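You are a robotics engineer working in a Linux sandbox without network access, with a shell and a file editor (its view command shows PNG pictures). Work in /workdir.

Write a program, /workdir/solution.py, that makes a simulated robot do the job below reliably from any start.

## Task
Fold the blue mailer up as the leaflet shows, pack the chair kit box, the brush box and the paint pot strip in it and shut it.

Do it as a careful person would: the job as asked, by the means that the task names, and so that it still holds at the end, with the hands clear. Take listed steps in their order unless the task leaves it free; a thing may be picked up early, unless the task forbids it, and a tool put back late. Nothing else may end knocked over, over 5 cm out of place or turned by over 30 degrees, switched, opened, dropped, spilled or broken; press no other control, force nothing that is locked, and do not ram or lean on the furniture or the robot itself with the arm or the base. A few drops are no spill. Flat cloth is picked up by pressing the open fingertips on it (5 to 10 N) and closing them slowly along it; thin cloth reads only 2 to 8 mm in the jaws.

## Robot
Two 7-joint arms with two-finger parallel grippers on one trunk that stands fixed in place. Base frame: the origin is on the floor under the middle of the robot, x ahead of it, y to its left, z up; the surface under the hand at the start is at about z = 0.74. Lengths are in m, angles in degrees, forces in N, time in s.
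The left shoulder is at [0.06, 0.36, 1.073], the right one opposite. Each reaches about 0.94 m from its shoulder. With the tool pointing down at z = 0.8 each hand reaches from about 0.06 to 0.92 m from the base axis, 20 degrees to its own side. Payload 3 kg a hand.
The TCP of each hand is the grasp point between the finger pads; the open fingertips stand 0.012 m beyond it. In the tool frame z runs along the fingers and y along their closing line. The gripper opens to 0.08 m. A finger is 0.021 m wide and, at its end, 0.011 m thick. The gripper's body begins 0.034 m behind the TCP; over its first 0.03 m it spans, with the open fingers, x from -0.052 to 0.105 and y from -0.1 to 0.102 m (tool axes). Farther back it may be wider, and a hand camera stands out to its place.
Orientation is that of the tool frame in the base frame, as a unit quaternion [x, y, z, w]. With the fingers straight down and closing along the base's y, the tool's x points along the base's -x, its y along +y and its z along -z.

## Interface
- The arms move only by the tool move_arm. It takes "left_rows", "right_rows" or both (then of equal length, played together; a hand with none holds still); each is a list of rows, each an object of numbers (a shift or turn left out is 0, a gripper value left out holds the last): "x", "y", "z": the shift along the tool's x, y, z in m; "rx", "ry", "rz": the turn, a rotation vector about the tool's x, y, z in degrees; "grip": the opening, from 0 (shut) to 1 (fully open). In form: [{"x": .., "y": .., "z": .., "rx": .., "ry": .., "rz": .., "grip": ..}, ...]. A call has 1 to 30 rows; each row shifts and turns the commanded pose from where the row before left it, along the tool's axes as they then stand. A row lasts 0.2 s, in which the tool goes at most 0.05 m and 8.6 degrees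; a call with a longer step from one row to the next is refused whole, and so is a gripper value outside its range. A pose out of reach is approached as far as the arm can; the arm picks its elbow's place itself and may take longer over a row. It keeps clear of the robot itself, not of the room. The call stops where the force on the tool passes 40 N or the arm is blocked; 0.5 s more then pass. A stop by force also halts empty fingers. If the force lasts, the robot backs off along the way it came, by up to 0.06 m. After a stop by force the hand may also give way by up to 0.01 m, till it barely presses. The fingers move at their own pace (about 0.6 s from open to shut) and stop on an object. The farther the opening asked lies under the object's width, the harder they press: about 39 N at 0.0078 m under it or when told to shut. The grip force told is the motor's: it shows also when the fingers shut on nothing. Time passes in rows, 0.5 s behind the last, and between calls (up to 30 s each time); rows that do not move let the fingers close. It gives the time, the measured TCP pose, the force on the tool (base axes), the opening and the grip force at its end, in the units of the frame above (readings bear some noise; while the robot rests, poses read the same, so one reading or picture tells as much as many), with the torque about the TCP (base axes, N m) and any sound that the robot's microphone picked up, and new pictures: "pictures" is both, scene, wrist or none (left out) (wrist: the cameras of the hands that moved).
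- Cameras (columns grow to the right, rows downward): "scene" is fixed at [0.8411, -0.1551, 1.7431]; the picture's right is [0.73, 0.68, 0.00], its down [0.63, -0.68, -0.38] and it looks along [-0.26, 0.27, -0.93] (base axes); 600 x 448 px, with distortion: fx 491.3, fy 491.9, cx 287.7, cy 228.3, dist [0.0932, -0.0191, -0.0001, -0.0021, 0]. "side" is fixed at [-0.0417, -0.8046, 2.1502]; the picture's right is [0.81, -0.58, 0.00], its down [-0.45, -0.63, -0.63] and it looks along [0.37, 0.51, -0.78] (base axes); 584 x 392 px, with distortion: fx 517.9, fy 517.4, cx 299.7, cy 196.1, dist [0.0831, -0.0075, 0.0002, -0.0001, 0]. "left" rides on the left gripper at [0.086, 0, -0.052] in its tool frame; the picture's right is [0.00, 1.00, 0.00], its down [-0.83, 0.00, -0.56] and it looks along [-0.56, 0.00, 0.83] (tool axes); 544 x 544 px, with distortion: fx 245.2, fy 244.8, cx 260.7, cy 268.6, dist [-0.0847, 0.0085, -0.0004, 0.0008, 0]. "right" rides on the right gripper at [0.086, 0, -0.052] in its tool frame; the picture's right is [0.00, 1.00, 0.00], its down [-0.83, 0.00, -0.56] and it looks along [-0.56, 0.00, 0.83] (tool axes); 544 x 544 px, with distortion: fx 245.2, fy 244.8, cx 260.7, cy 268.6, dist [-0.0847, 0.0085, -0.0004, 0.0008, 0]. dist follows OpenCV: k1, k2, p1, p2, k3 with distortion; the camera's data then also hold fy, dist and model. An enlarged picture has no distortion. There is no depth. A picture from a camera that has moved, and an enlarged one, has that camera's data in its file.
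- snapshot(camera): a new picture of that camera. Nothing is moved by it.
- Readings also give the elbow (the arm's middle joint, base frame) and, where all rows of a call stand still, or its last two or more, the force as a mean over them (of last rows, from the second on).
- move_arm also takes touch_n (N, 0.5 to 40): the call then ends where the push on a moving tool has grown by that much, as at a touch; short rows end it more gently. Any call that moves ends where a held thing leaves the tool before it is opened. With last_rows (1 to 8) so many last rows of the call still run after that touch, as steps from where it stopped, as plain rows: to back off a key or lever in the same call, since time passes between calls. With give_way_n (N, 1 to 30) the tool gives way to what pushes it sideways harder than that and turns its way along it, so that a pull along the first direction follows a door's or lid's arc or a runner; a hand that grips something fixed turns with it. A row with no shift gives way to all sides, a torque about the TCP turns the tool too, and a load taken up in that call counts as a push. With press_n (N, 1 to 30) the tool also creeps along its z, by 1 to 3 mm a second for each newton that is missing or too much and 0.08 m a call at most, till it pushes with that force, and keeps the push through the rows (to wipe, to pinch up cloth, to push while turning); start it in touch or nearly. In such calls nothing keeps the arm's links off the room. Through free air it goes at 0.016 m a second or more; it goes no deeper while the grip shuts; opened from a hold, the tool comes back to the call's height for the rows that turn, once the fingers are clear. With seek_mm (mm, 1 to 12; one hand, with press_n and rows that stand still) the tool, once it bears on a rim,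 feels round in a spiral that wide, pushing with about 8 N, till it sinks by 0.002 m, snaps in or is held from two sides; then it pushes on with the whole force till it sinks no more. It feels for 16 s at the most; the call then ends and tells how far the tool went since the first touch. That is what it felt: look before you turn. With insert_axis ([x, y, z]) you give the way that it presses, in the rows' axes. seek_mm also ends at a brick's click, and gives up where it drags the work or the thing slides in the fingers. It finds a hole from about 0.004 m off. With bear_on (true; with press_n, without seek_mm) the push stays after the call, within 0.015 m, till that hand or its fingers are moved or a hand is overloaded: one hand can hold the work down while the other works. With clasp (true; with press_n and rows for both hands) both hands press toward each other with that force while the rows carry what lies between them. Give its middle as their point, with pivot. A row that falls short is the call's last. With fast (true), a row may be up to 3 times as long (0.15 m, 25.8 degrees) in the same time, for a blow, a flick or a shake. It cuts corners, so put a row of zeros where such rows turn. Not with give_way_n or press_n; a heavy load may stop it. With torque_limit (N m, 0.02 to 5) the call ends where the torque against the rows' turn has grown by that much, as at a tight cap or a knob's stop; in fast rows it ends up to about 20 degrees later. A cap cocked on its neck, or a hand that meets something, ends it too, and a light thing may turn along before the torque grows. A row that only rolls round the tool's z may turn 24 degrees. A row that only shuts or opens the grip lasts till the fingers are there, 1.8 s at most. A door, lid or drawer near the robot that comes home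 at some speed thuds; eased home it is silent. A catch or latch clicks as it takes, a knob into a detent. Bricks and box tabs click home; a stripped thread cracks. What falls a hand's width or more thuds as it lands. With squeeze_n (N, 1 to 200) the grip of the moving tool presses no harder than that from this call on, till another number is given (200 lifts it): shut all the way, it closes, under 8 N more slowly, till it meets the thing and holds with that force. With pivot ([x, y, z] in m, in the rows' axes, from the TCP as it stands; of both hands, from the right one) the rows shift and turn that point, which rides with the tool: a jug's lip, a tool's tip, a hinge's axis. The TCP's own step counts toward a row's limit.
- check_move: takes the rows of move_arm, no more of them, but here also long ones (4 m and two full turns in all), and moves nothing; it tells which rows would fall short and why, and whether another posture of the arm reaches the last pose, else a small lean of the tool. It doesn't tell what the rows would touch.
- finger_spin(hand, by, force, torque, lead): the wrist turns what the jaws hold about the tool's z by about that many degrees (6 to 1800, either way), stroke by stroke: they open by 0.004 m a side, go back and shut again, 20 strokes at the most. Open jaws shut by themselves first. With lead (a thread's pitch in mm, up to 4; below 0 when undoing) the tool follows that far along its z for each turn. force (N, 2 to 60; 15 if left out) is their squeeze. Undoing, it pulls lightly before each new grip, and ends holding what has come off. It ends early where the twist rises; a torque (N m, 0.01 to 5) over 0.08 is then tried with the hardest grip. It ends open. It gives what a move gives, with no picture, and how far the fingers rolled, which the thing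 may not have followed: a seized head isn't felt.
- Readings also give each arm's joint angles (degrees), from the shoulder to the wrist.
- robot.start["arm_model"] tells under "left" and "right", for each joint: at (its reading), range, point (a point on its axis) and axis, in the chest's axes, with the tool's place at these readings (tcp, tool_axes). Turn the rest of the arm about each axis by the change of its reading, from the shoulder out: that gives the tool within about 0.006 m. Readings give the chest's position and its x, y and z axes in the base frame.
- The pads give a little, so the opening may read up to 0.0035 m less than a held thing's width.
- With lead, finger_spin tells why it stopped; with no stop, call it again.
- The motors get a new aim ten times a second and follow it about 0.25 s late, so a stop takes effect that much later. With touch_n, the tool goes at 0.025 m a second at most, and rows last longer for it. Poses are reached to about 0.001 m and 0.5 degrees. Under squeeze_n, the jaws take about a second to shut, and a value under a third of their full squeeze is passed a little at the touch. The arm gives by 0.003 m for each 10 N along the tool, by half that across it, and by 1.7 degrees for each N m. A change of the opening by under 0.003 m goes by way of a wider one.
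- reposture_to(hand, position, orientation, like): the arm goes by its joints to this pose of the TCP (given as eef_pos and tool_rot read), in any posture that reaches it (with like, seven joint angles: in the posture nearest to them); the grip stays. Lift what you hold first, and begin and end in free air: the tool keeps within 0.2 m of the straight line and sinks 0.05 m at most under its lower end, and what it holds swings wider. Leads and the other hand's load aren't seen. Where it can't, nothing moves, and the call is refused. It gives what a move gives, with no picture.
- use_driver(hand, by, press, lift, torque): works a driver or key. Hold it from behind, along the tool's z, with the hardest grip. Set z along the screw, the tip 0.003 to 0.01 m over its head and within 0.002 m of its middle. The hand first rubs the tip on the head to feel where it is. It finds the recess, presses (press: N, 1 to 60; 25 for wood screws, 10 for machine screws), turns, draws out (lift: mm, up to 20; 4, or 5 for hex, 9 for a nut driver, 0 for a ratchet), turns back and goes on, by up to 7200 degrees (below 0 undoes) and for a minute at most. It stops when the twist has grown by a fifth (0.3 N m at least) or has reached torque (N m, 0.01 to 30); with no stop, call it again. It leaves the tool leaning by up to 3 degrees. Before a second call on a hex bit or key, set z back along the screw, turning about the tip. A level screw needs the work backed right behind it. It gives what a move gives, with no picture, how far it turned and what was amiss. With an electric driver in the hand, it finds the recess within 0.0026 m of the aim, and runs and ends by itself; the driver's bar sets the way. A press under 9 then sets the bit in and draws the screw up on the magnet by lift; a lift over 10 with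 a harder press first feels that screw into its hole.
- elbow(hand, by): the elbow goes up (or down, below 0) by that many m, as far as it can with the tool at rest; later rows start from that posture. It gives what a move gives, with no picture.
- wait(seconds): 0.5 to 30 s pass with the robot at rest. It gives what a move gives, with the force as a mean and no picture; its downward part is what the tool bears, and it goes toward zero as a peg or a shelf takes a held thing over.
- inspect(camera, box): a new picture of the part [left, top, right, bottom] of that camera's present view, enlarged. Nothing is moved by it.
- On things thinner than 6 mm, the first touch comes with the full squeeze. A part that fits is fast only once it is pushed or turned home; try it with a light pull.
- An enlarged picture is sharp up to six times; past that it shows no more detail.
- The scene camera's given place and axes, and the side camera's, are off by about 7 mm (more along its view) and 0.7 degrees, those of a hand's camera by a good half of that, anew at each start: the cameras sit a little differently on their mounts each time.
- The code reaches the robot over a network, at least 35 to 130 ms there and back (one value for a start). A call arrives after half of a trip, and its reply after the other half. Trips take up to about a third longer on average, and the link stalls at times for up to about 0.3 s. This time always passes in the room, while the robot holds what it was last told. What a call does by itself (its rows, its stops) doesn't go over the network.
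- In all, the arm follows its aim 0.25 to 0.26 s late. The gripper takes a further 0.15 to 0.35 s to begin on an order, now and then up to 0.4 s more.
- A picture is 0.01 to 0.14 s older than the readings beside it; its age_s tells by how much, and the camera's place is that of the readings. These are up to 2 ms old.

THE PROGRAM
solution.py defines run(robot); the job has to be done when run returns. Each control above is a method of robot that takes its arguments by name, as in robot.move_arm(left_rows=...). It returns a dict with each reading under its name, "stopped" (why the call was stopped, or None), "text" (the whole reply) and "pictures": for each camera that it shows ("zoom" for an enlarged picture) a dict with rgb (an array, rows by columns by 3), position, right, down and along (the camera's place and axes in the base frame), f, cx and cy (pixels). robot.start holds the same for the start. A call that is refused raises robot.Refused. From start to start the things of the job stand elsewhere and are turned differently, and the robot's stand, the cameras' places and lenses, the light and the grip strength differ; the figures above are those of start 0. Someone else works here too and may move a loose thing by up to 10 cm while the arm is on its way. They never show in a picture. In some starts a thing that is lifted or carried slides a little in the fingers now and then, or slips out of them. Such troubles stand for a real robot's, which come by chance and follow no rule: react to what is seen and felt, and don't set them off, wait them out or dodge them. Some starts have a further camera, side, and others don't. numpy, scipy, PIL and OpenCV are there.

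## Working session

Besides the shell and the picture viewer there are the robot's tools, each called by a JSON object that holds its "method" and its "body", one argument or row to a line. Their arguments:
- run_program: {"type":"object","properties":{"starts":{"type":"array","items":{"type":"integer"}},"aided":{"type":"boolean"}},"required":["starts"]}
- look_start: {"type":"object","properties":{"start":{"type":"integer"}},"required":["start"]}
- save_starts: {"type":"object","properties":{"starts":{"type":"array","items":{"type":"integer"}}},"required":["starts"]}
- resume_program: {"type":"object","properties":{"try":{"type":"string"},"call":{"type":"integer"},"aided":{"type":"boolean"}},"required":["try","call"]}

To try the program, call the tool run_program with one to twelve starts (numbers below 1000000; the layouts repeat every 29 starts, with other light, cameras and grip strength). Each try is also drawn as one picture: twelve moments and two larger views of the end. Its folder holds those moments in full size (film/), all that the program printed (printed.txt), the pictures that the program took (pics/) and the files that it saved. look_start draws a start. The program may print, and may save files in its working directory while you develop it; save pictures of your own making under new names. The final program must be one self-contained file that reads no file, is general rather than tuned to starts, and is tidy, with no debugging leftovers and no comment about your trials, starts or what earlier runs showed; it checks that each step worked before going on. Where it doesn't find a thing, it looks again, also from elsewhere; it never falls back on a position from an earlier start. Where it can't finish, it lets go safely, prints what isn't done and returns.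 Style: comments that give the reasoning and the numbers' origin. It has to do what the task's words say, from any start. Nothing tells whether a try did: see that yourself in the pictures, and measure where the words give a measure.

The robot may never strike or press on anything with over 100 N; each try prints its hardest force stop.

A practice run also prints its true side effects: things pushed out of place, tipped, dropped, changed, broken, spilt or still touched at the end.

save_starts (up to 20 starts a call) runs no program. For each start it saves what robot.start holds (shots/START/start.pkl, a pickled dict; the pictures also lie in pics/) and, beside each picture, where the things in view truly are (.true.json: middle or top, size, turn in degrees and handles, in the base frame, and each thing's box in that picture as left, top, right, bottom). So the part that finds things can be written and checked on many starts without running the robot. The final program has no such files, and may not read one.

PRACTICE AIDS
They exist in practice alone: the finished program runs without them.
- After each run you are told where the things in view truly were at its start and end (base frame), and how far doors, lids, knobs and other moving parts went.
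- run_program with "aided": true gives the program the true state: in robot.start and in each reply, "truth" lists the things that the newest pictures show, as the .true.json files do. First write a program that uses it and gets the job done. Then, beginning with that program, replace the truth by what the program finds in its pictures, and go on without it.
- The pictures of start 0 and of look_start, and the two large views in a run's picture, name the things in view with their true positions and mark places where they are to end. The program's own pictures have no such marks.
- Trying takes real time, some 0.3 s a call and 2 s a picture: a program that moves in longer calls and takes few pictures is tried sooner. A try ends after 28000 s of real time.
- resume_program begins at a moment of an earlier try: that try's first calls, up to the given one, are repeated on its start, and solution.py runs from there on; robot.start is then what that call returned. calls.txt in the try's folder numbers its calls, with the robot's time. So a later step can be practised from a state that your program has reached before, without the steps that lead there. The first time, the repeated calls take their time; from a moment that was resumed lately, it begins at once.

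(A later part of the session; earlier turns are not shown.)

{"method": "run_program", "body": {
  "starts": [85,29,30,31,32,33,34,36,38,39,41,42],
  "aided": true
}}

```text
start 85: the program ran to its end; ended at 770 s after 394 calls; force stops 0; side effects: none; picture: runs/076_start85/film.png
truly, at the start (base frame, m): blue mailer middle [0.776, 0.199, 0.741], turned 72.0 degrees; chair kit box middle [0.7, -0.176, 0.76], turned -119.0 degrees; blue mailer inside top [0.772, 0.2, 0.743], turned 72.0 degrees; brush box middle [0.774, -0.217, 0.76], turned -119.0 degrees; paint pot strip middle [0.84, -0.253, 0.76], turned -119.0 degrees; blue mailer lid middle [0.616, 0.252, 0.741], turned to -0.0 degrees (shut 90.0, open 0.0); blue mailer right lid wing middle [0.648, 0.348, 0.741], turned to 0.0 degrees (shut 90.0, open 0.0); blue mailer back wall middle [0.695, 0.225, 0.741], turned to -0.0 degrees (shut 90.0, open 0.0); blue mailer tuck flap middle [0.54, 0.277, 0.741], turned to -0.0 degrees (shut 90.0, open 0.0); blue mailer right back ear middle [0.73, 0.327, 0.741], turned to 0.0 degrees (shut 90.0, open 0.0); blue mailer left lid wing middle [0.584, 0.155, 0.741], turned to 0.0 degrees (shut 90.0, open 0.0); blue mailer left back ear middle [0.663, 0.123, 0.741], turned to 0.0 degrees (shut 90.0, open 0.0); blue mailer right outer wall middle [0.814, 0.315, 0.741], turned to -0.0 degrees (shut 90.0, open 0.0); blue mailer right wall top middle [0.826, 0.349, 0.741], turned to -0.0 degrees (shut 90.0, open 0.0); blue mailer right inner wall middle [0.837, 0.384, 0.741], turned to -0.0 degrees (shut 90.0, open 0.0); blue mailer left outer wall middle [0.737, 0.083, 0.741], turned to -0.0 degrees (shut 90.0, open 0.0)
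truly, at the end (base frame, m): blue mailer middle [0.602, 0.125, 0.741], turned -90.0 degrees; chair kit box middle [0.607, 0.125, 0.751], turned -90.0 degrees; blue mailer inside top [0.606, 0.125, 0.743], turned -90.0 degrees; brush box middle [0.606, 0.126, 0.767], turned -89.0 degrees; paint pot strip middle [0.606, 0.125, 0.783], turned -89.0 degrees; blue mailer left wall top middle [0.602, 0.21, 0.809], turned to 88.7 degrees (shut 90.0, open 0.0); blue mailer right wall top middle [0.603, 0.04, 0.808], turned to 92.1 degrees (shut 90.0, open 0.0); blue mailer left lid wing middle [0.61, 0.201, 0.783], turned to 93.7 degrees (shut 90.0, open 0.0); blue mailer right lid wing middle [0.611, 0.049, 0.783], turned to 92.6 degrees (shut 90.0, open 0.0); blue mailer left front ear middle [0.57, 0.21, 0.776], turned to 89.4 degrees (shut 90.0, open 0.0); blue mailer left outer wall middle [0.602, 0.214, 0.775], turned to 89.5 degrees (shut 90.0, open 0.0); blue mailer right front ear middle [0.571, 0.04, 0.776], turned to 89.4 degrees (shut 90.0, open 0.0); blue mailer right outer wall middle [0.603, 0.037, 0.775], turned to 89.5 degrees (shut 90.0, open 0.0); blue mailer left inner wall middle [0.602, 0.207, 0.776], turned to 90.7 degrees (shut 90.0, open 0.0); blue mailer right inner wall middle [0.603, 0.044, 0.776], turned to 87.3 degrees (shut 90.0, open 0.0); blue mailer lid middle [0.61, 0.125, 0.807], turned to 96.4 degrees (shut 90.0, open 0.0)
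truly, parts that move: blue mailer lid turns from 90 (shut) to 0 (open) degrees: -0 at the start, -119.2 to 96.4 on the way, 96.4 at the end; blue mailer right lid wing turns from 90 (shut) to 0 (open) degrees: 0 at the start, -0.7 to 172 on the way, 92.6 at the end; blue mailer back wall turns from 90 (shut) to 0 (open) degrees: -0 at the start, -0 to 135.4 on the way, 85 at the end; blue mailer tuck flap turns from 90 (shut) to 0 (open) degrees: -0 at the start, -14.7 to 107.6 on the way, 82.3 at the end; blue mailer right back ear turns from 90 (shut) to 0 (open) degrees: 0 at the start, -1.1 to 90.4 on the way, 89.4 at the end; blue mailer left lid wing turns from 90 (shut) to 0 (open) degrees: 0 at the start, -6.9 to 172 on the way, 93.7 at the end; blue mailer left back ear turns from 90 (shut) to 0 (open) degrees: 0 at the start, -1 to 89.5 on the way, 89.4 at the end; blue mailer right outer wall turns from 90 (shut) to 0 (open) degrees: -0 at the start, -0.1 to 90.4 on the way, 89.5 at the end

start 29: the program ran to its end; ended at 705 s after 348 calls; force stops 0; side effects: none; picture: runs/076_start29/film.png
truly, at the start (base frame, m): blue mailer middle [0.581, 0.227, 0.741], turned -117.0 degrees; chair kit box middle [0.658, -0.268, 0.76], turned -43.0 degrees; blue mailer inside top [0.585, 0.225, 0.743], turned -117.0 degrees; brush box middle [0.716, -0.206, 0.76], turned -43.0 degrees; paint pot strip middle [0.767, -0.151, 0.76], turned -43.0 degrees; packing board middle [0.716, -0.206, 0.746], turned -43.0 degrees; blue mailer front wall middle [0.506, 0.265, 0.741], turned to 0.0 degrees (shut 90.0, open 0.0); blue mailer right front ear middle [0.458, 0.168, 0.741], turned to -0.0 degrees (shut 90.0, open 0.0); blue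 mailer right outer wall middle [0.527, 0.118, 0.741], turned to -0.0 degrees (shut 90.0, open 0.0); blue mailer right wall top middle [0.51, 0.085, 0.741], turned to -0.0 degrees (shut 90.0, open 0.0); blue mailer left front ear middle [0.555, 0.36, 0.741], turned to -0.0 degrees (shut 90.0, open 0.0); blue mailer right lid wing middle [0.686, 0.061, 0.741], turned to 0.0 degrees (shut 90.0, open 0.0); blue mailer right inner wall middle [0.494, 0.053, 0.741], turned to -0.0 degrees (shut 90.0, open 0.0); blue mailer back wall middle [0.657, 0.189, 0.741], turned to -0.0 degrees (shut 90.0, open 0.0); blue mailer right back ear middle [0.608, 0.093, 0.741], turned to 0.0 degrees (shut 90.0, open 0.0); blue mailer left outer wall middle [0.636, 0.336, 0.741], turned to -0.0 degrees (shut 90.0, open 0.0)
truly, at the end (base frame, m): blue mailer middle [0.525, 0.115, 0.741], turned -90.0 degrees; chair kit box middle [0.53, 0.114, 0.751], turned 90.0 degrees; blue mailer inside top [0.529, 0.115, 0.743], turned -90.0 degrees; brush box middle [0.53, 0.117, 0.767], turned 91.0 degrees; paint pot strip middle [0.53, 0.115, 0.783], turned 92.0 degrees; blue mailer right wall top middle [0.525, 0.03, 0.809], turned to 80.2 degrees (shut 90.0, open 0.0); blue mailer left wall top middle [0.525, 0.2, 0.809], turned to 82.9 degrees (shut 90.0, open 0.0); blue mailer right lid wing middle [0.534, 0.039, 0.783], turned to 92.6 degrees (shut 90.0, open 0.0); blue mailer left lid wing middle [0.534, 0.191, 0.783], turned to 93.9 degrees (shut 90.0, open 0.0); blue mailer right inner wall middle [0.525, 0.034, 0.777], turned to 99.1 degrees (shut 90.0, open 0.0); blue mailer right outer wall middle [0.525, 0.027, 0.775], turned to 89.6 degrees (shut 90.0, open 0.0); blue mailer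 right front ear middle [0.495, 0.03, 0.774], turned to 89.4 degrees (shut 90.0, open 0.0); blue mailer left inner wall middle [0.525, 0.197, 0.777], turned to 96.5 degrees (shut 90.0, open 0.0); blue mailer left outer wall middle [0.525, 0.204, 0.775], turned to 89.6 degrees (shut 90.0, open 0.0); blue mailer left front ear middle [0.495, 0.2, 0.774], turned to 89.4 degrees (shut 90.0, open 0.0); blue mailer lid middle [0.533, 0.115, 0.807], turned to 96.7 degrees (shut 90.0, open 0.0)
truly, parts that move: blue mailer front wall turns from 90 (shut) to 0 (open) degrees: 0 at the start, -15.1 to 147 on the way, 87.7 at the end; blue mailer right front ear turns from 90 (shut) to 0 (open) degrees: -0 at the start, -21.1 to 90.1 on the way, 89.4 at the end; blue mailer right outer wall turns from 90 (shut) to 0 (open) degrees: -0 at the start, -0 to 90.4 on the way, 89.6 at the end; blue mailer right wall top turns from 90 (shut) to 0 (open) degrees: -0 at the start, -0 to 82.5 on the way, 80.2 at the end; blue mailer left front ear turns from 90 (shut) to 0 (open) degrees: -0 at the start, -21.1 to 90 on the way, 89.4 at the end; blue mailer right lid wing turns from 90 (shut) to 0 (open) degrees: 0 at the start, 0 to 172 on the way, 92.6 at the end; blue mailer right inner wall turns from 90 (shut) to 0 (open) degrees: -0 at the start, -0 to 111.6 on the way, 99.1 at the end; blue mailer back wall turns from 90 (shut) to 0 (open) degrees: -0 at the start, -0 to 135.8 on the way, 84.5 at the end

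start 30: the program ran to its end; ended at 759 s after 373 calls; force stops 0; side effects: none; picture: runs/076_start30/film.png
truly, at the start (base frame, m): blue mailer middle [0.521, 0.128, 0.741], turned -21.0 degrees; chair kit box middle [0.447, -0.168, 0.76], turned -99.0 degrees; blue mailer inside top [0.522, 0.131, 0.743], turned -21.0 degrees; brush box middle [0.531, -0.181, 0.76], turned -99.0 degrees; paint pot strip middle [0.605, -0.193, 0.76], turned -99.0 degrees; packing board middle [0.531, -0.181, 0.746], turned -99.0 degrees; blue mailer lid middle [0.581, 0.285, 0.741], turned to -0.0 degrees (shut 90.0, open 0.0); blue mailer back wall middle [0.551, 0.207, 0.741], turned to -0.0 degrees (shut 90.0, open 0.0); blue mailer right lid wing middle [0.676, 0.248, 0.741], turned to 0.0 degrees (shut 90.0, open 0.0); blue mailer right back ear middle [0.651, 0.167, 0.741], turned to 0.0 degrees (shut 90.0, open 0.0); blue mailer tuck flap middle [0.61, 0.359, 0.741], turned to -0.0 degrees (shut 90.0, open 0.0); blue mailer right front ear middle [0.591, 0.011, 0.741], turned to -0.0 degrees (shut 90.0, open 0.0); blue mailer left lid wing middle [0.486, 0.321, 0.741], turned to 0.0 degrees (shut 90.0, open 0.0); blue mailer left back ear middle [0.45, 0.244, 0.741], turned to 0.0 degrees (shut 90.0, open 0.0); blue mailer right outer wall middle [0.634, 0.084, 0.741], turned to -0.0 degrees (shut 90.0, open 0.0); blue mailer left outer wall middle [0.407, 0.171, 0.741], turned to -0.0 degrees (shut 90.0, open 0.0)
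truly, at the end (base frame, m): blue mailer middle [0.544, 0.13, 0.741], turned -90.0 degrees; chair kit box middle [0.548, 0.129, 0.751], turned -90.0 degrees; blue mailer inside top [0.548, 0.13, 0.743], turned -90.0 degrees; brush box middle [0.546, 0.13, 0.767], turned -90.0 degrees; paint pot strip middle [0.547, 0.129, 0.783], turned -89.0 degrees; blue mailer right wall top middle [0.544, 0.045, 0.808], turned to 93.0 degrees (shut 90.0, open 0.0); blue mailer left wall top middle [0.544, 0.215, 0.809], turned to 88.3 degrees (shut 90.0, open 0.0); blue mailer right lid wing middle [0.55, 0.054, 0.783], turned to 92.9 degrees (shut 90.0, open 0.0); blue mailer left lid wing middle [0.55, 0.205, 0.783], turned to 94.1 degrees (shut 90.0, open 0.0); blue mailer right front ear middle [0.512, 0.045, 0.776], turned to 89.4 degrees (shut 90.0, open 0.0); blue mailer right outer wall middle [0.544, 0.041, 0.775], turned to 89.6 degrees (shut 90.0, open 0.0); blue mailer left front ear middle [0.512, 0.215, 0.776], turned to 89.4 degrees (shut 90.0, open 0.0); blue mailer left outer wall middle [0.544, 0.218, 0.775], turned to 89.5 degrees (shut 90.0, open 0.0); blue mailer right inner wall middle [0.544, 0.048, 0.776], turned to 86.4 degrees (shut 90.0, open 0.0); blue mailer left inner wall middle [0.544, 0.211, 0.776], turned to 91.0 degrees (shut 90.0, open 0.0); blue mailer lid middle [0.549, 0.13, 0.808], turned to 94.4 degrees (shut 90.0, open 0.0)
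truly, parts that move: blue mailer lid turns from 90 (shut) to 0 (open) degrees: -0 at the start, -117 to 94.4 on the way, 94.4 at the end; blue mailer back wall turns from 90 (shut) to 0 (open) degrees: -0 at the start, -0 to 134.9 on the way, 86.5 at the end; blue mailer right lid wing turns from 90 (shut) to 0 (open) degrees: 0 at the start, -0.4 to 172 on the way, 92.9 at the end; blue mailer right back ear turns from 90 (shut) to 0 (open) degrees: 0 at the start, -0.7 to 90 on the way, 89.4 at the end; blue mailer tuck flap turns from 90 (shut) to 0 (open) degrees: -0 at the start, -21.8 to 111.7 on the way, 84.4 at the end; blue mailer right front ear turns from 90 (shut) to 0 (open) degrees: -0 at the start, -24.7 to 90.6 on the way, 89.4 at the end; blue mailer left lid wing turns from 90 (shut) to 0 (open) degrees: 0 at the start, -2.9 to 172 on the way, 94.1 at the end; blue mailer left back ear turns from 90 (shut) to 0 (open) degrees: 0 at the start, -0.7 to 90 on the way, 89.4 at the end

start 31: the program ran to its end; ended at 692 s after 351 calls; force stops 0; side effects: none; picture: runs/076_start31/film.png
truly, at the start (base frame, m): blue mailer middle [0.526, 0.245, 0.741], turned -48.0 degrees; chair kit box middle [0.726, -0.283, 0.76], turned 55.0 degrees; blue mailer inside top [0.529, 0.248, 0.743], turned -48.0 degrees; brush box middle [0.657, -0.234, 0.76], turned 55.0 degrees; paint pot strip middle [0.595, -0.191, 0.76], turned 55.0 degrees; packing board middle [0.657, -0.234, 0.746], turned 55.0 degrees; blue mailer back wall middle [0.589, 0.303, 0.741], turned to -0.0 degrees (shut 90.0, open 0.0); blue mailer left outer wall middle [0.444, 0.335, 0.741], turned to -0.0 degrees (shut 90.0, open 0.0); blue mailer front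 wall middle [0.464, 0.188, 0.741], turned to 0.0 degrees (shut 90.0, open 0.0); blue mailer left back ear middle [0.515, 0.381, 0.741], turned to 0.0 degrees (shut 90.0, open 0.0); blue mailer left front ear middle [0.392, 0.268, 0.741], turned to -0.0 degrees (shut 90.0, open 0.0); blue mailer left wall top middle [0.419, 0.363, 0.741], turned to -0.0 degrees (shut 90.0, open 0.0); blue mailer right outer wall middle [0.609, 0.155, 0.741], turned to -0.0 degrees (shut 90.0, open 0.0); blue mailer right back ear middle [0.661, 0.222, 0.741], turned to 0.0 degrees (shut 90.0, open 0.0); blue mailer lid middle [0.651, 0.359, 0.741], turned to -0.0 degrees (shut 90.0, open 0.0); blue mailer left inner wall middle [0.395, 0.389, 0.741], turned to -0.0 degrees (shut 90.0, open 0.0)
truly, at the end (base frame, m): blue mailer middle [0.525, 0.122, 0.741], turned -89.0 degrees; blue mailer inside top [0.529, 0.122, 0.743], turned -89.0 degrees; blue mailer right wall top middle [0.526, 0.037, 0.808], turned to 94.2 degrees (shut 90.0, open 0.0); blue mailer left wall top middle [0.524, 0.208, 0.809], turned to 87.9 degrees (shut 90.0, open 0.0); blue mailer right lid wing middle [0.533, 0.047, 0.783], turned to 92.6 degrees (shut 90.0, open 0.0); blue mailer left lid wing middle [0.531, 0.198, 0.783], turned to 93.8 degrees (shut 90.0, open 0.0); blue mailer right outer wall middle [0.526, 0.034, 0.775], turned to 89.6 degrees (shut 90.0, open 0.0); blue mailer right front ear middle [0.495, 0.037, 0.775], turned to 89.4 degrees (shut 90.0, open 0.0); blue mailer right inner wall middle [0.526, 0.041, 0.775], turned to 85.1 degrees (shut 90.0, open 0.0); blue mailer left outer wall middle [0.524, 0.211, 0.775], turned to 89.6 degrees (shut 90.0, open 0.0); blue mailer lid middle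 [0.531, 0.122, 0.807], turned to 94.9 degrees (shut 90.0, open 0.0); blue mailer left front ear middle [0.493, 0.207, 0.775], turned to 89.4 degrees (shut 90.0, open 0.0); blue mailer left inner wall middle [0.524, 0.204, 0.776], turned to 91.5 degrees (shut 90.0, open 0.0); blue mailer right back ear middle [0.557, 0.038, 0.775], turned to 89.4 degrees (shut 90.0, open 0.0); blue mailer left back ear middle [0.555, 0.208, 0.775], turned to 89.4 degrees (shut 90.0, open 0.0); blue mailer tuck flap middle [0.479, 0.122, 0.777], turned to 84.1 degrees (shut 90.0, open 0.0)
truly, parts that move: blue mailer back wall turns from 90 (shut) to 0 (open) degrees: -0 at the start, -0 to 134.8 on the way, 86.1 at the end; blue mailer left outer wall turns from 90 (shut) to 0 (open) degrees: -0 at the start, -0.3 to 90.6 on the way, 89.6 at the end; blue mailer front wall turns from 90 (shut) to 0 (open) degrees: 0 at the start, -14.4 to 147.7 on the way, 86.9 at the end; blue mailer left back ear turns from 90 (shut) to 0 (open) degrees: 0 at the start, -0.5 to 94.1 on the way, 89.4 at the end; blue mailer left front ear turns from 90 (shut) to 0 (open) degrees: -0 at the start, -23.3 to 94 on the way, 89.4 at the end; blue mailer left wall top turns from 90 (shut) to 0 (open) degrees: -0 at the start, -0 to 90 on the way, 87.9 at the end; blue mailer right outer wall turns from 90 (shut) to 0 (open) degrees: -0 at the start, -0 to 90.4 on the way, 89.6 at the end; blue mailer right back ear turns from 90 (shut) to 0 (open) degrees: 0 at the start, -0.5 to 91.1 on the way, 89.4 at the end

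start 32: the program ran to its end; ended at 379 s after 181 calls; force stops 0; side effects: none; picture: runs/076_start32/film.png
truly, at the start (base frame, m): blue mailer middle [0.542, 0.123, 0.741], turned -75.0 degrees; chair kit box middle [0.766, -0.268, 0.76], turned 94.0 degrees; blue mailer inside top [0.546, 0.124, 0.743], turned -75.0 degrees; brush box middle [0.681, -0.275, 0.76], turned 94.0 degrees; paint pot strip middle [0.606, -0.281, 0.76], turned 94.0 degrees; blue mailer left outer wall middle [0.511, 0.241, 0.741], turned to -0.0 degrees (shut 90.0, open 0.0); blue mailer left back ear middle [0.595, 0.248, 0.741], turned to 0.0 degrees (shut 90.0, open 0.0); packing board middle [0.681, -0.275, 0.746], turned 94.0 degrees; blue mailer back wall middle [0.625, 0.145, 0.741], turned to -0.0 degrees (shut 90.0, open 0.0); blue mailer left wall top middle [0.502, 0.276, 0.741], turned to -0.0 degrees (shut 90.0, open 0.0); blue mailer left front ear middle [0.434, 0.205, 0.741], turned to -0.0 degrees (shut 90.0, open 0.0); blue mailer front wall middle [0.461, 0.101, 0.741], turned to -0.0 degrees (shut 90.0, open 0.0); blue mailer left inner wall middle [0.492, 0.311, 0.741], turned to -0.0 degrees (shut 90.0, open 0.0); blue mailer left lid wing middle [0.679, 0.264, 0.741], turned to 0.0 degrees (shut 90.0, open 0.0); blue mailer lid middle [0.705, 0.166, 0.741], turned to -0.0 degrees (shut 90.0, open 0.0); blue mailer right back ear middle [0.651, 0.04, 0.741], turned to 0.0 degrees (shut 90.0, open 0.0)
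truly, at the end (base frame, m): blue mailer middle [0.542, 0.129, 0.742], turned -88.0 degrees; chair kit box middle [0.766, -0.268, 0.76], turned 94.0 degrees; blue mailer inside top [0.546, 0.129, 0.743], turned -88.0 degrees; brush box middle [0.681, -0.275, 0.76], turned 94.0 degrees; paint pot strip middle [0.606, -0.281, 0.76], turned 94.0 degrees; blue mailer left lid wing middle [0.638, 0.235, 0.836], turned to -1.4 degrees (shut 90.0, open 0.0); blue mailer right wall top middle [0.546, 0.044, 0.809], turned to 87.8 degrees (shut 90.0, open 0.0); blue mailer right lid wing middle [0.647, 0.032, 0.836], turned to -1.1 degrees (shut 90.0, open 0.0); blue mailer tuck flap middle [0.689, 0.135, 0.895], turned to 41.7 degrees (shut 90.0, open 0.0); blue mailer right outer wall middle [0.546, 0.04, 0.775], turned to 89.6 degrees (shut 90.0, open 0.0); blue mailer right inner wall middle [0.546, 0.048, 0.776], turned to 91.6 degrees (shut 90.0, open 0.0); blue mailer left front ear middle [0.51, 0.213, 0.774], turned to 87.7 degrees (shut 90.0, open 0.0); blue mailer right front ear middle [0.517, 0.043, 0.774], turned to 89.4 degrees (shut 90.0, open 0.0); blue mailer left back ear middle [0.572, 0.22, 0.776], turned to 77.0 degrees (shut 90.0, open 0.0); blue mailer lid middle [0.642, 0.133, 0.837], turned to -47.4 degrees (shut 90.0, open 0.0); blue mailer right back ear middle [0.579, 0.045, 0.776], turned to 89.4 degrees (shut 90.0, open 0.0)
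truly, parts that move: blue mailer left outer wall turns from 90 (shut) to 0 (open) degrees: -0 at the start, -0.1 to 0.4 on the way, 0.2 at the end; blue mailer left back ear turns from 90 (shut) to 0 (open) degrees: 0 at the start, -0.5 to 77 on the way, 77 at the end; blue mailer back wall turns from 90 (shut) to 0 (open) degrees: -0 at the start, -0 to 134.8 on the way, 83 at the end; blue mailer left wall top turns from 90 (shut) to 0 (open) degrees: -0 at the start, -0 to 1.3 on the way, 0.8 at the end; blue mailer left front ear turns from 90 (shut) to 0 (open) degrees: -0 at the start, -24.1 to 87.8 on the way, 87.7 at the end; blue mailer front wall turns from 90 (shut) to 0 (open) degrees: -0 at the start, -14.5 to 148.1 on the way, 89.9 at the end; blue mailer left inner wall turns from 90 (shut) to 0 (open) degrees: -0 at the start, -0 to -0 on the way, -0 at the end; blue mailer left lid wing turns from 90 (shut) to 0 (open) degrees: 0 at the start, -7.2 to 0.5 on the way, -1.4 at the end

start 33: the program ran to its end; ended at 723 s after 352 calls; force stops 0; side effects: none; picture: runs/076_start33/film.png
truly, at the start (base frame, m): blue mailer middle [0.549, 0.13, 0.741], turned -97.0 degrees; chair kit box middle [0.743, -0.136, 0.76], turned 155.0 degrees; blue mailer inside top [0.553, 0.13, 0.743], turned -97.0 degrees; brush box middle [0.706, -0.213, 0.76], turned 155.0 degrees; paint pot strip middle [0.674, -0.28, 0.76], turned 155.0 degrees; packing board middle [0.706, -0.213, 0.746], turned 155.0 degrees; blue mailer left back ear middle [0.645, 0.227, 0.741], turned to 0.0 degrees (shut 90.0, open 0.0); blue mailer right inner wall middle [0.525, -0.063, 0.741], turned to -0.0 degrees (shut 90.0, open 0.0); blue mailer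 left lid wing middle [0.729, 0.21, 0.741], turned to 0.0 degrees (shut 90.0, open 0.0); blue mailer back wall middle [0.634, 0.12, 0.741], turned to -0.0 degrees (shut 90.0, open 0.0); blue mailer lid middle [0.716, 0.109, 0.741], turned to -0.0 degrees (shut 90.0, open 0.0); blue mailer left outer wall middle [0.564, 0.251, 0.741], turned to -0.0 degrees (shut 90.0, open 0.0); blue mailer left wall top middle [0.569, 0.288, 0.741], turned to -0.0 degrees (shut 90.0, open 0.0); blue mailer right wall top middle [0.529, -0.027, 0.741], turned to -0.0 degrees (shut 90.0, open 0.0); blue mailer left inner wall middle [0.574, 0.324, 0.741], turned to -0.0 degrees (shut 90.0, open 0.0); blue mailer tuck flap middle [0.795, 0.099, 0.741], turned to -0.0 degrees (shut 90.0, open 0.0)
truly, at the end (base frame, m): blue mailer middle [0.528, 0.114, 0.741], turned -90.0 degrees; chair kit box middle [0.533, 0.114, 0.751], turned -91.0 degrees; blue mailer inside top [0.532, 0.114, 0.743], turned -90.0 degrees; brush box middle [0.535, 0.109, 0.767], turned -90.0 degrees; paint pot strip middle [0.535, 0.108, 0.783], turned -89.0 degrees; blue mailer left wall top middle [0.529, 0.199, 0.809], turned to 86.8 degrees (shut 90.0, open 0.0); blue mailer right wall top middle [0.528, 0.028, 0.808], turned to 93.8 degrees (shut 90.0, open 0.0); blue mailer left lid wing middle [0.536, 0.189, 0.782], turned to 93.7 degrees (shut 90.0, open 0.0); blue mailer right lid wing middle [0.535, 0.038, 0.782], turned to 93.4 degrees (shut 90.0, open 0.0); blue mailer left outer wall middle [0.529, 0.202, 0.775], turned to 89.6 degrees (shut 90.0, open 0.0); blue mailer left inner wall middle [0.529, 0.195, 0.776], turned to 92.6 degrees (shut 90.0, open 0.0); blue mailer left front ear middle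 [0.498, 0.199, 0.775], turned to 89.4 degrees (shut 90.0, open 0.0); blue mailer lid middle [0.534, 0.114, 0.807], turned to 95.3 degrees (shut 90.0, open 0.0); blue mailer right outer wall middle [0.528, 0.025, 0.775], turned to 89.6 degrees (shut 90.0, open 0.0); blue mailer right front ear middle [0.497, 0.029, 0.775], turned to 89.4 degrees (shut 90.0, open 0.0); blue mailer right inner wall middle [0.528, 0.032, 0.775], turned to 85.5 degrees (shut 90.0, open 0.0)
truly, parts that move: blue mailer left back ear turns from 90 (shut) to 0 (open) degrees: 0 at the start, -1.8 to 89.8 on the way, 89.4 at the end; blue mailer right inner wall turns from 90 (shut) to 0 (open) degrees: -0 at the start, -0 to 110.8 on the way, 85.5 at the end; blue mailer left lid wing turns from 90 (shut) to 0 (open) degrees: 0 at the start, -4.7 to 172 on the way, 93.7 at the end; blue mailer back wall turns from 90 (shut) to 0 (open) degrees: -0 at the start, -0 to 136.6 on the way, 86.3 at the end; blue mailer lid turns from 90 (shut) to 0 (open) degrees: -0 at the start, -119.4 to 95.3 on the way, 95.3 at the end; blue mailer left outer wall turns from 90 (shut) to 0 (open) degrees: -0 at the start, -0.1 to 90.4 on the way, 89.6 at the end; blue mailer left wall top turns from 90 (shut) to 0 (open) degrees: -0 at the start, -0 to 89.2 on the way, 86.8 at the end; blue mailer right wall top turns from 90 (shut) to 0 (open) degrees: -0 at the start, -0 to 93.9 on the way, 93.8 at the end

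start 34: the program ran to its end; ended at 690 s after 345 calls; force stops 0; side effects: none; picture: runs/076_start34/film.png
truly, at the start (base frame, m): blue mailer middle [0.578, 0.139, 0.741], turned -59.0 degrees; chair kit box middle [0.707, -0.154, 0.76], turned -175.0 degrees; blue mailer inside top [0.581, 0.141, 0.743], turned -59.0 degrees; brush box middle [0.714, -0.239, 0.76], turned -175.0 degrees; paint pot strip middle [0.72, -0.313, 0.76], turned -175.0 degrees; blue mailer left outer wall middle [0.515, 0.244, 0.741], turned to -0.0 degrees (shut 90.0, open 0.0); blue mailer left front ear middle [0.451, 0.188, 0.741], turned to -0.0 degrees (shut 90.0, open 0.0); blue mailer left wall top middle [0.496, 0.275, 0.741], turned to -0.0 degrees (shut 90.0, open 0.0); blue mailer left inner wall middle [0.478, 0.306, 0.741], turned to -0.0 degrees (shut 90.0, open 0.0); blue mailer left back ear middle [0.594, 0.274, 0.741], turned to 0.0 degrees (shut 90.0, open 0.0); blue mailer front wall middle [0.505, 0.095, 0.741], turned to 0.0 degrees (shut 90.0, open 0.0); blue mailer back wall middle [0.651, 0.183, 0.741], turned to -0.0 degrees (shut 90.0, open 0.0); blue mailer left lid wing middle [0.67, 0.313, 0.741], turned to 0.0 degrees (shut 90.0, open 0.0); packing board middle [0.714, -0.239, 0.746], turned -175.0 degrees; blue mailer lid middle [0.722, 0.226, 0.741], turned to -0.0 degrees (shut 90.0, open 0.0); blue mailer right front ear middle [0.562, 0.004, 0.741], turned to -0.0 degrees (shut 90.0, open 0.0)
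truly, at the end (base frame, m): blue mailer middle [0.536, 0.139, 0.741], turned -86.0 degrees; chair kit box middle [0.54, 0.14, 0.751], turned -87.0 degrees; blue mailer inside top [0.54, 0.139, 0.743], turned -86.0 degrees; brush box middle [0.538, 0.139, 0.767], turned -86.0 degrees; paint pot strip middle [0.537, 0.14, 0.783], turned -86.0 degrees; blue mailer right wall top middle [0.542, 0.054, 0.808], turned to 93.1 degrees (shut 90.0, open 0.0); blue mailer left wall top middle [0.53, 0.224, 0.809], turned to 86.0 degrees (shut 90.0, open 0.0); blue mailer right lid wing middle [0.547, 0.064, 0.782], turned to 92.8 degrees (shut 90.0, open 0.0); blue mailer left lid wing middle [0.536, 0.214, 0.782], turned to 94.5 degrees (shut 90.0, open 0.0); blue mailer right front ear middle [0.51, 0.052, 0.776], turned to 89.4 degrees (shut 90.0, open 0.0); blue mailer right outer wall middle [0.542, 0.051, 0.775], turned to 89.6 degrees (shut 90.0, open 0.0); blue mailer right inner wall middle [0.541, 0.058, 0.776], turned to 86.3 degrees (shut 90.0, open 0.0); blue mailer left front ear middle [0.498, 0.222, 0.776], turned to 89.4 degrees (shut 90.0, open 0.0); blue mailer left outer wall middle [0.53, 0.227, 0.775], turned to 89.6 degrees (shut 90.0, open 0.0); blue mailer left inner wall middle [0.53, 0.22, 0.776], turned to 93.3 degrees (shut 90.0, open 0.0); blue mailer lid middle [0.54, 0.139, 0.807], turned to 94.1 degrees (shut 90.0, open 0.0)
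truly, parts that move: blue mailer left outer wall turns from 90 (shut) to 0 (open) degrees: -0 at the start, -0.1 to 90.4 on the way, 89.6 at the end; blue mailer left front ear turns from 90 (shut) to 0 (open) degrees: -0 at the start, -23.2 to 91.3 on the way, 89.4 at the end; blue mailer left wall top turns from 90 (shut) to 0 (open) degrees: -0 at the start, -10.6 to 89.3 on the way, 86 at the end; blue mailer left inner wall turns from 90 (shut) to 0 (open) degrees: -0 at the start, -38.6 to 112.7 on the way, 93.3 at the end; blue mailer left back ear turns from 90 (shut) to 0 (open) degrees: 0 at the start, 0 to 91.3 on the way, 89.4 at the end; blue mailer front wall turns from 90 (shut) to 0 (open) degrees: 0 at the start, -14.6 to 147.8 on the way, 84.5 at the end; blue mailer back wall turns from 90 (shut) to 0 (open) degrees: -0 at the start, -0 to 132 on the way, 87.6 at the end; blue mailer left lid wing turns from 90 (shut) to 0 (open) degrees: 0 at the start, -11.4 to 172 on the way, 94.5 at the end

start 36: the program ran to its end; ended at 701 s after 348 calls; force stops 0; side effects: none; picture: runs/076_start36/film.png
truly, at the start (base frame, m): blue mailer middle [0.52, 0.065, 0.741], turned -54.0 degrees; chair kit box middle [0.622, -0.237, 0.76], turned -150.0 degrees; blue mailer inside top [0.524, 0.067, 0.743], turned -54.0 degrees; brush box middle [0.664, -0.311, 0.76], turned -150.0 degrees; paint pot strip middle [0.702, -0.376, 0.76], turned -150.0 degrees; blue mailer front wall middle [0.452, 0.016, 0.741], turned to 0.0 degrees (shut 90.0, open 0.0); blue mailer left outer wall middle [0.45, 0.164, 0.741], turned to -0.0 degrees (shut 90.0, open 0.0); blue mailer left front ear middle [0.39, 0.104, 0.741], turned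 to -0.0 degrees (shut 90.0, open 0.0); blue mailer back wall middle [0.59, 0.115, 0.741], turned to -0.0 degrees (shut 90.0, open 0.0); blue mailer left wall top middle [0.428, 0.194, 0.741], turned to -0.0 degrees (shut 90.0, open 0.0); blue mailer left back ear middle [0.526, 0.201, 0.741], turned to 0.0 degrees (shut 90.0, open 0.0); packing board middle [0.664, -0.311, 0.746], turned -150.0 degrees; blue mailer right front ear middle [0.515, -0.071, 0.741], turned to -0.0 degrees (shut 90.0, open 0.0); blue mailer right outer wall middle [0.591, -0.034, 0.741], turned to -0.0 degrees (shut 90.0, open 0.0); blue mailer left inner wall middle [0.407, 0.224, 0.741], turned to -0.0 degrees (shut 90.0, open 0.0); blue mailer right back ear middle [0.651, 0.026, 0.741], turned to 0.0 degrees (shut 90.0, open 0.0)
truly, at the end (base frame, m): blue mailer middle [0.535, 0.129, 0.741], turned -84.0 degrees; chair kit box middle [0.539, 0.13, 0.751], turned -84.0 degrees; blue mailer inside top [0.539, 0.13, 0.743], turned -84.0 degrees; brush box middle [0.539, 0.13, 0.767], turned -84.0 degrees; paint pot strip middle [0.538, 0.137, 0.783], turned -84.0 degrees; blue mailer left wall top middle [0.526, 0.214, 0.809], turned to 85.4 degrees (shut 90.0, open 0.0); blue mailer right wall top middle [0.544, 0.045, 0.808], turned to 94.1 degrees (shut 90.0, open 0.0); blue mailer left lid wing middle [0.531, 0.205, 0.784], turned to 93.7 degrees (shut 90.0, open 0.0); blue mailer right lid wing middle [0.547, 0.054, 0.784], turned to 92.5 degrees (shut 90.0, open 0.0); blue mailer left front ear middle [0.495, 0.211, 0.775], turned to 89.4 degrees (shut 90.0, open 0.0); blue mailer left outer wall middle [0.526, 0.217, 0.775], turned to 89.6 degrees (shut 90.0, open 0.0);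 blue mailer left inner wall middle [0.527, 0.21, 0.776], turned to 94.0 degrees (shut 90.0, open 0.0); blue mailer right front ear middle [0.512, 0.041, 0.775], turned to 89.4 degrees (shut 90.0, open 0.0); blue mailer right outer wall middle [0.544, 0.041, 0.775], turned to 89.6 degrees (shut 90.0, open 0.0); blue mailer lid middle [0.538, 0.13, 0.808], turned to 92.1 degrees (shut 90.0, open 0.0); blue mailer right inner wall middle [0.543, 0.048, 0.775], turned to 85.3 degrees (shut 90.0, open 0.0)
truly, parts that move: blue mailer front wall turns from 90 (shut) to 0 (open) degrees: 0 at the start, -14.7 to 147.6 on the way, 84.8 at the end; blue mailer left outer wall turns from 90 (shut) to 0 (open) degrees: -0 at the start, -0.1 to 90.4 on the way, 89.6 at the end; blue mailer left front ear turns from 90 (shut) to 0 (open) degrees: -0 at the start, -22.9 to 90 on the way, 89.4 at the end; blue mailer back wall turns from 90 (shut) to 0 (open) degrees: -0 at the start, -0 to 135.6 on the way, 88.4 at the end; blue mailer left wall top turns from 90 (shut) to 0 (open) degrees: -0 at the start, -0 to 88.8 on the way, 85.4 at the end; blue mailer left back ear turns from 90 (shut) to 0 (open) degrees: 0 at the start, -1.3 to 89.7 on the way, 89.4 at the end; blue mailer right front ear turns from 90 (shut) to 0 (open) degrees: -0 at the start, -22.9 to 90.3 on the way, 89.4 at the end; blue mailer right outer wall turns from 90 (shut) to 0 (open) degrees: -0 at the start, -0.1 to 90.4 on the way, 89.6 at the end

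start 38: the program ran to its end; ended at 698 s after 359 calls; force stops 0; side effects: none; picture: runs/076_start38/film.png
truly, at the start (base frame, m): blue mailer middle [0.628, 0.235, 0.741], turned -99.0 degrees; chair kit box middle [0.571, -0.101, 0.76], turned -105.0 degrees; blue mailer inside top [0.632, 0.234, 0.743], turned -99.0 degrees; brush box middle [0.653, -0.123, 0.76], turned -105.0 degrees; paint pot strip middle [0.726, -0.143, 0.76], turned -105.0 degrees; blue mailer front wall middle [0.544, 0.248, 0.741], turned to 0.0 degrees (shut 90.0, open 0.0); blue mailer left front ear middle [0.563, 0.354, 0.741], turned to -0.0 degrees (shut 90.0, open 0.0); blue mailer right front ear middle [0.528, 0.142, 0.741], turned to -0.0 degrees (shut 90.0, open 0.0); blue mailer left outer wall middle [0.648, 0.355, 0.741], turned to -0.0 degrees (shut 90.0, open 0.0); blue mailer left wall top middle [0.653, 0.391, 0.741], turned to -0.0 degrees (shut 90.0, open 0.0); blue mailer right outer wall middle [0.608, 0.114, 0.741], turned to -0.0 degrees (shut 90.0, open 0.0); packing board middle [0.653, -0.123, 0.746], turned -105.0 degrees; blue mailer left inner wall middle [0.659, 0.427, 0.741], turned to -0.0 degrees (shut 90.0, open 0.0); blue mailer back wall middle [0.712, 0.221, 0.741], turned to -0.0 degrees (shut 90.0, open 0.0); blue mailer right wall top middle [0.602, 0.078, 0.741], turned to -0.0 degrees (shut 90.0, open 0.0); blue mailer left back ear middle [0.728, 0.327, 0.741], turned to 0.0 degrees (shut 90.0, open 0.0)
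truly, at the end (base frame, m): blue mailer middle [0.553, 0.168, 0.741], turned -89.0 degrees; chair kit box middle [0.556, 0.168, 0.751], turned -89.0 degrees; blue mailer inside top [0.557, 0.168, 0.743], turned -89.0 degrees; brush box middle [0.556, 0.168, 0.767], turned -89.0 degrees; paint pot strip middle [0.555, 0.169, 0.783], turned -88.0 degrees; blue mailer left wall top middle [0.551, 0.253, 0.809], turned to 86.4 degrees (shut 90.0, open 0.0); blue mailer right wall top middle [0.555, 0.083, 0.809], turned to 87.5 degrees (shut 90.0, open 0.0); blue mailer left lid wing middle [0.557, 0.243, 0.783], turned to 94.0 degrees (shut 90.0, open 0.0); blue mailer right lid wing middle [0.56, 0.092, 0.783], turned to 92.7 degrees (shut 90.0, open 0.0); blue mailer left front ear middle [0.518, 0.252, 0.776], turned to 89.4 degrees (shut 90.0, open 0.0); blue mailer left outer wall middle [0.551, 0.257, 0.775], turned to 89.6 degrees (shut 90.0, open 0.0); blue mailer left inner wall middle [0.551, 0.249, 0.776], turned to 93.0 degrees (shut 90.0, open 0.0); blue mailer right front ear middle [0.522, 0.082, 0.776], turned to 89.4 degrees (shut 90.0, open 0.0); blue mailer right outer wall middle [0.555, 0.079, 0.775], turned to 89.5 degrees (shut 90.0, open 0.0); blue mailer lid middle [0.558, 0.168, 0.807], turned to 94.1 degrees (shut 90.0, open 0.0); blue mailer right inner wall middle [0.554, 0.087, 0.776], turned to 91.8 degrees (shut 90.0, open 0.0)
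truly, parts that move: blue mailer front wall turns from 90 (shut) to 0 (open) degrees: 0 at the start, -15.1 to 148.3 on the way, 83.2 at the end; blue mailer left front ear turns from 90 (shut) to 0 (open) degrees: -0 at the start, -24.6 to 90.1 on the way, 89.4 at the end; blue mailer right front ear turns from 90 (shut) to 0 (open) degrees: -0 at the start, -24.6 to 91.1 on the way, 89.4 at the end; blue mailer left outer wall turns from 90 (shut) to 0 (open) degrees: -0 at the start, -0.1 to 90.4 on the way, 89.6 at the end; blue mailer left wall top turns from 90 (shut) to 0 (open) degrees: -0 at the start, -0 to 90.6 on the way, 86.4 at the end; blue mailer right outer wall turns from 90 (shut) to 0 (open) degrees: -0 at the start, -0.1 to 90.4 on the way, 89.5 at the end; blue mailer left inner wall turns from 90 (shut) to 0 (open) degrees: -0 at the start, -0.1 to 112.1 on the way, 93 at the end; blue mailer back wall turns from 90 (shut) to 0 (open) degrees: -0 at the start, -0 to 135.2 on the way, 87 at the end

start 39: the program ran to its end; ended at 727 s after 363 calls; force stops 0; side effects: none; picture: runs/076_start39/film.png
truly, at the start (base frame, m): blue mailer middle [0.528, 0.199, 0.741], turned -50.0 degrees; chair kit box middle [0.535, -0.094, 0.76], turned -112.0 degrees; blue mailer inside top [0.531, 0.202, 0.743], turned -50.0 degrees; brush box middle [0.614, -0.126, 0.76], turned -112.0 degrees; paint pot strip middle [0.683, -0.155, 0.76], turned -112.0 degrees; blue mailer front wall middle [0.463, 0.145, 0.741], turned to 0.0 degrees (shut 90.0, open 0.0); blue mailer left outer wall middle [0.45, 0.293, 0.741], turned to -0.0 degrees (shut 90.0, open 0.0); blue mailer back wall middle [0.593, 0.254, 0.741],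 turned to -0.0 degrees (shut 90.0, open 0.0); blue mailer left front ear middle [0.395, 0.228, 0.741], turned to -0.0 degrees (shut 90.0, open 0.0); blue mailer left back ear middle [0.523, 0.335, 0.741], turned to 0.0 degrees (shut 90.0, open 0.0); blue mailer left wall top middle [0.426, 0.321, 0.741], turned to -0.0 degrees (shut 90.0, open 0.0); blue mailer right outer wall middle [0.606, 0.105, 0.741], turned to -0.0 degrees (shut 90.0, open 0.0); blue mailer right front ear middle [0.533, 0.063, 0.741], turned to -0.0 degrees (shut 90.0, open 0.0); blue mailer right back ear middle [0.661, 0.17, 0.741], turned to 0.0 degrees (shut 90.0, open 0.0); blue mailer left inner wall middle [0.403, 0.348, 0.741], turned to -0.0 degrees (shut 90.0, open 0.0); blue mailer lid middle [0.657, 0.307, 0.741], turned to -0.0 degrees (shut 90.0, open 0.0)
truly, at the end (base frame, m): blue mailer middle [0.524, 0.167, 0.741], turned -90.0 degrees; chair kit box middle [0.527, 0.169, 0.751], turned -90.0 degrees; blue mailer inside top [0.528, 0.167, 0.743], turned -90.0 degrees; blue mailer left wall top middle [0.524, 0.252, 0.809], turned to 86.1 degrees (shut 90.0, open 0.0); blue mailer right wall top middle [0.525, 0.082, 0.808], turned to 93.1 degrees (shut 90.0, open 0.0); blue mailer right lid wing middle [0.533, 0.091, 0.783], turned to 92.3 degrees (shut 90.0, open 0.0); blue mailer left lid wing middle [0.533, 0.242, 0.783], turned to 93.9 degrees (shut 90.0, open 0.0); blue mailer right outer wall middle [0.525, 0.078, 0.775], turned to 89.5 degrees (shut 90.0, open 0.0); blue mailer right front ear middle [0.493, 0.082, 0.775], turned to 89.4 degrees (shut 90.0, open 0.0); blue mailer left front ear middle [0.493, 0.252, 0.775], turned to 89.4 degrees (shut 90.0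, open 0.0); blue mailer left outer wall middle [0.524, 0.256, 0.775], turned to 89.5 degrees (shut 90.0, open 0.0); blue mailer left inner wall middle [0.524, 0.248, 0.776], turned to 93.3 degrees (shut 90.0, open 0.0); blue mailer right inner wall middle [0.525, 0.086, 0.776], turned to 86.3 degrees (shut 90.0, open 0.0); blue mailer lid middle [0.532, 0.167, 0.808], turned to 96.1 degrees (shut 90.0, open 0.0); blue mailer right back ear middle [0.557, 0.082, 0.776], turned to 89.4 degrees (shut 90.0, open 0.0); blue mailer left back ear middle [0.556, 0.252, 0.776], turned to 89.4 degrees (shut 90.0, open 0.0)
truly, parts that move: blue mailer front wall turns from 90 (shut) to 0 (open) degrees: 0 at the start, -15.1 to 147.3 on the way, 85.6 at the end; blue mailer left outer wall turns from 90 (shut) to 0 (open) degrees: -0 at the start, -0.1 to 90.4 on the way, 89.5 at the end; blue mailer back wall turns from 90 (shut) to 0 (open) degrees: -0 at the start, -0 to 134.9 on the way, 84.5 at the end; blue mailer left front ear turns from 90 (shut) to 0 (open) degrees: -0 at the start, -21.9 to 90 on the way, 89.4 at the end; blue mailer left back ear turns from 90 (shut) to 0 (open) degrees: 0 at the start, -0.6 to 90 on the way, 89.4 at the end; blue mailer left wall top turns from 90 (shut) to 0 (open) degrees: -0 at the start, -0 to 88.3 on the way, 86.1 at the end; blue mailer right outer wall turns from 90 (shut) to 0 (open) degrees: -0 at the start, -0.1 to 90.4 on the way, 89.5 at the end; blue mailer right front ear turns from 90 (shut) to 0 (open) degrees: -0 at the start, -21.9 to 91.5 on the way, 89.4 at the end

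start 41: the program ran to its end; ended at 783 s after 396 calls; force stops 0; side effects: none; picture: runs/076_start41/film.png
truly, at the start (base frame, m): blue mailer middle [0.711, 0.182, 0.741], turned 57.0 degrees; chair kit box middle [0.711, -0.38, 0.76], turned -4.0 degrees; blue mailer inside top [0.707, 0.185, 0.743], turned 57.0 degrees; brush box middle [0.716, -0.295, 0.76], turned -4.0 degrees; paint pot strip middle [0.721, -0.221, 0.76], turned -4.0 degrees; blue mailer left lid wing middle [0.515, 0.189, 0.741], turned to 0.0 degrees (shut 90.0, open 0.0); blue mailer left back ear middle [0.582, 0.138, 0.741], turned to 0.0 degrees (shut 90.0, open 0.0); blue mailer lid middle [0.57, 0.274, 0.741], turned to -0.0 degrees (shut 90.0, open 0.0); blue mailer back wall middle [0.639, 0.229, 0.741], turned to -0.0 degrees (shut 90.0, open 0.0); blue mailer left outer wall middle [0.644, 0.08, 0.741], turned to -0.0 degrees (shut 90.0, open 0.0); blue mailer left wall top middle [0.624, 0.049, 0.741], turned to -0.0 degrees (shut 90.0, open 0.0); blue mailer tuck flap middle [0.503, 0.318, 0.741], turned to -0.0 degrees (shut 90.0, open 0.0); blue mailer left inner wall middle [0.605, 0.019, 0.741], turned to -0.0 degrees (shut 90.0, open 0.0); blue mailer right lid wing middle [0.625, 0.359, 0.741], turned to 0.0 degrees (shut 90.0, open 0.0); blue mailer right back ear middle [0.699, 0.318, 0.741], turned to 0.0 degrees (shut 90.0, open 0.0); blue mailer left front ear middle [0.722, 0.047, 0.741], turned to -0.0 degrees (shut 90.0, open 0.0)
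truly, at the end (base frame, m): blue mailer middle [0.536, 0.131, 0.741], turned -88.0 degrees; blue mailer inside top [0.54, 0.131, 0.743], turned -88.0 degrees; blue mailer left wall top middle [0.534, 0.216, 0.809], turned to 87.9 degrees (shut 90.0, open 0.0); blue mailer right wall top middle [0.539, 0.046, 0.808], turned to 92.8 degrees (shut 90.0, open 0.0); blue mailer left lid wing middle [0.541, 0.207, 0.783], turned to 94.0 degrees (shut 90.0, open 0.0); blue mailer right lid wing middle [0.545, 0.056, 0.783], turned to 92.7 degrees (shut 90.0, open 0.0); blue mailer left front ear middle [0.502, 0.215, 0.776], turned to 89.4 degrees (shut 90.0, open 0.0); blue mailer left outer wall middle [0.534, 0.22, 0.775], turned to 89.5 degrees (shut 90.0, open 0.0); blue mailer left inner wall middle [0.534, 0.213, 0.776], turned to 91.4 degrees (shut 90.0, open 0.0); blue mailer right front ear middle [0.507, 0.045, 0.776], turned to 89.4 degrees (shut 90.0, open 0.0); blue mailer right outer wall middle [0.539, 0.043, 0.775], turned to 89.5 degrees (shut 90.0, open 0.0); blue mailer right inner wall middle [0.539, 0.05, 0.776], turned to 86.5 degrees (shut 90.0, open 0.0); blue mailer lid middle [0.542, 0.131, 0.807], turned to 95.1 degrees (shut 90.0, open 0.0); blue mailer left back ear middle [0.565, 0.217, 0.775], turned to 89.4 degrees (shut 90.0, open 0.0); blue mailer right back ear middle [0.57, 0.047, 0.775], turned to 89.4 degrees (shut 90.0, open 0.0); blue mailer tuck flap middle [0.49, 0.13, 0.776], turned to 83.7 degrees (shut 90.0, open 0.0)
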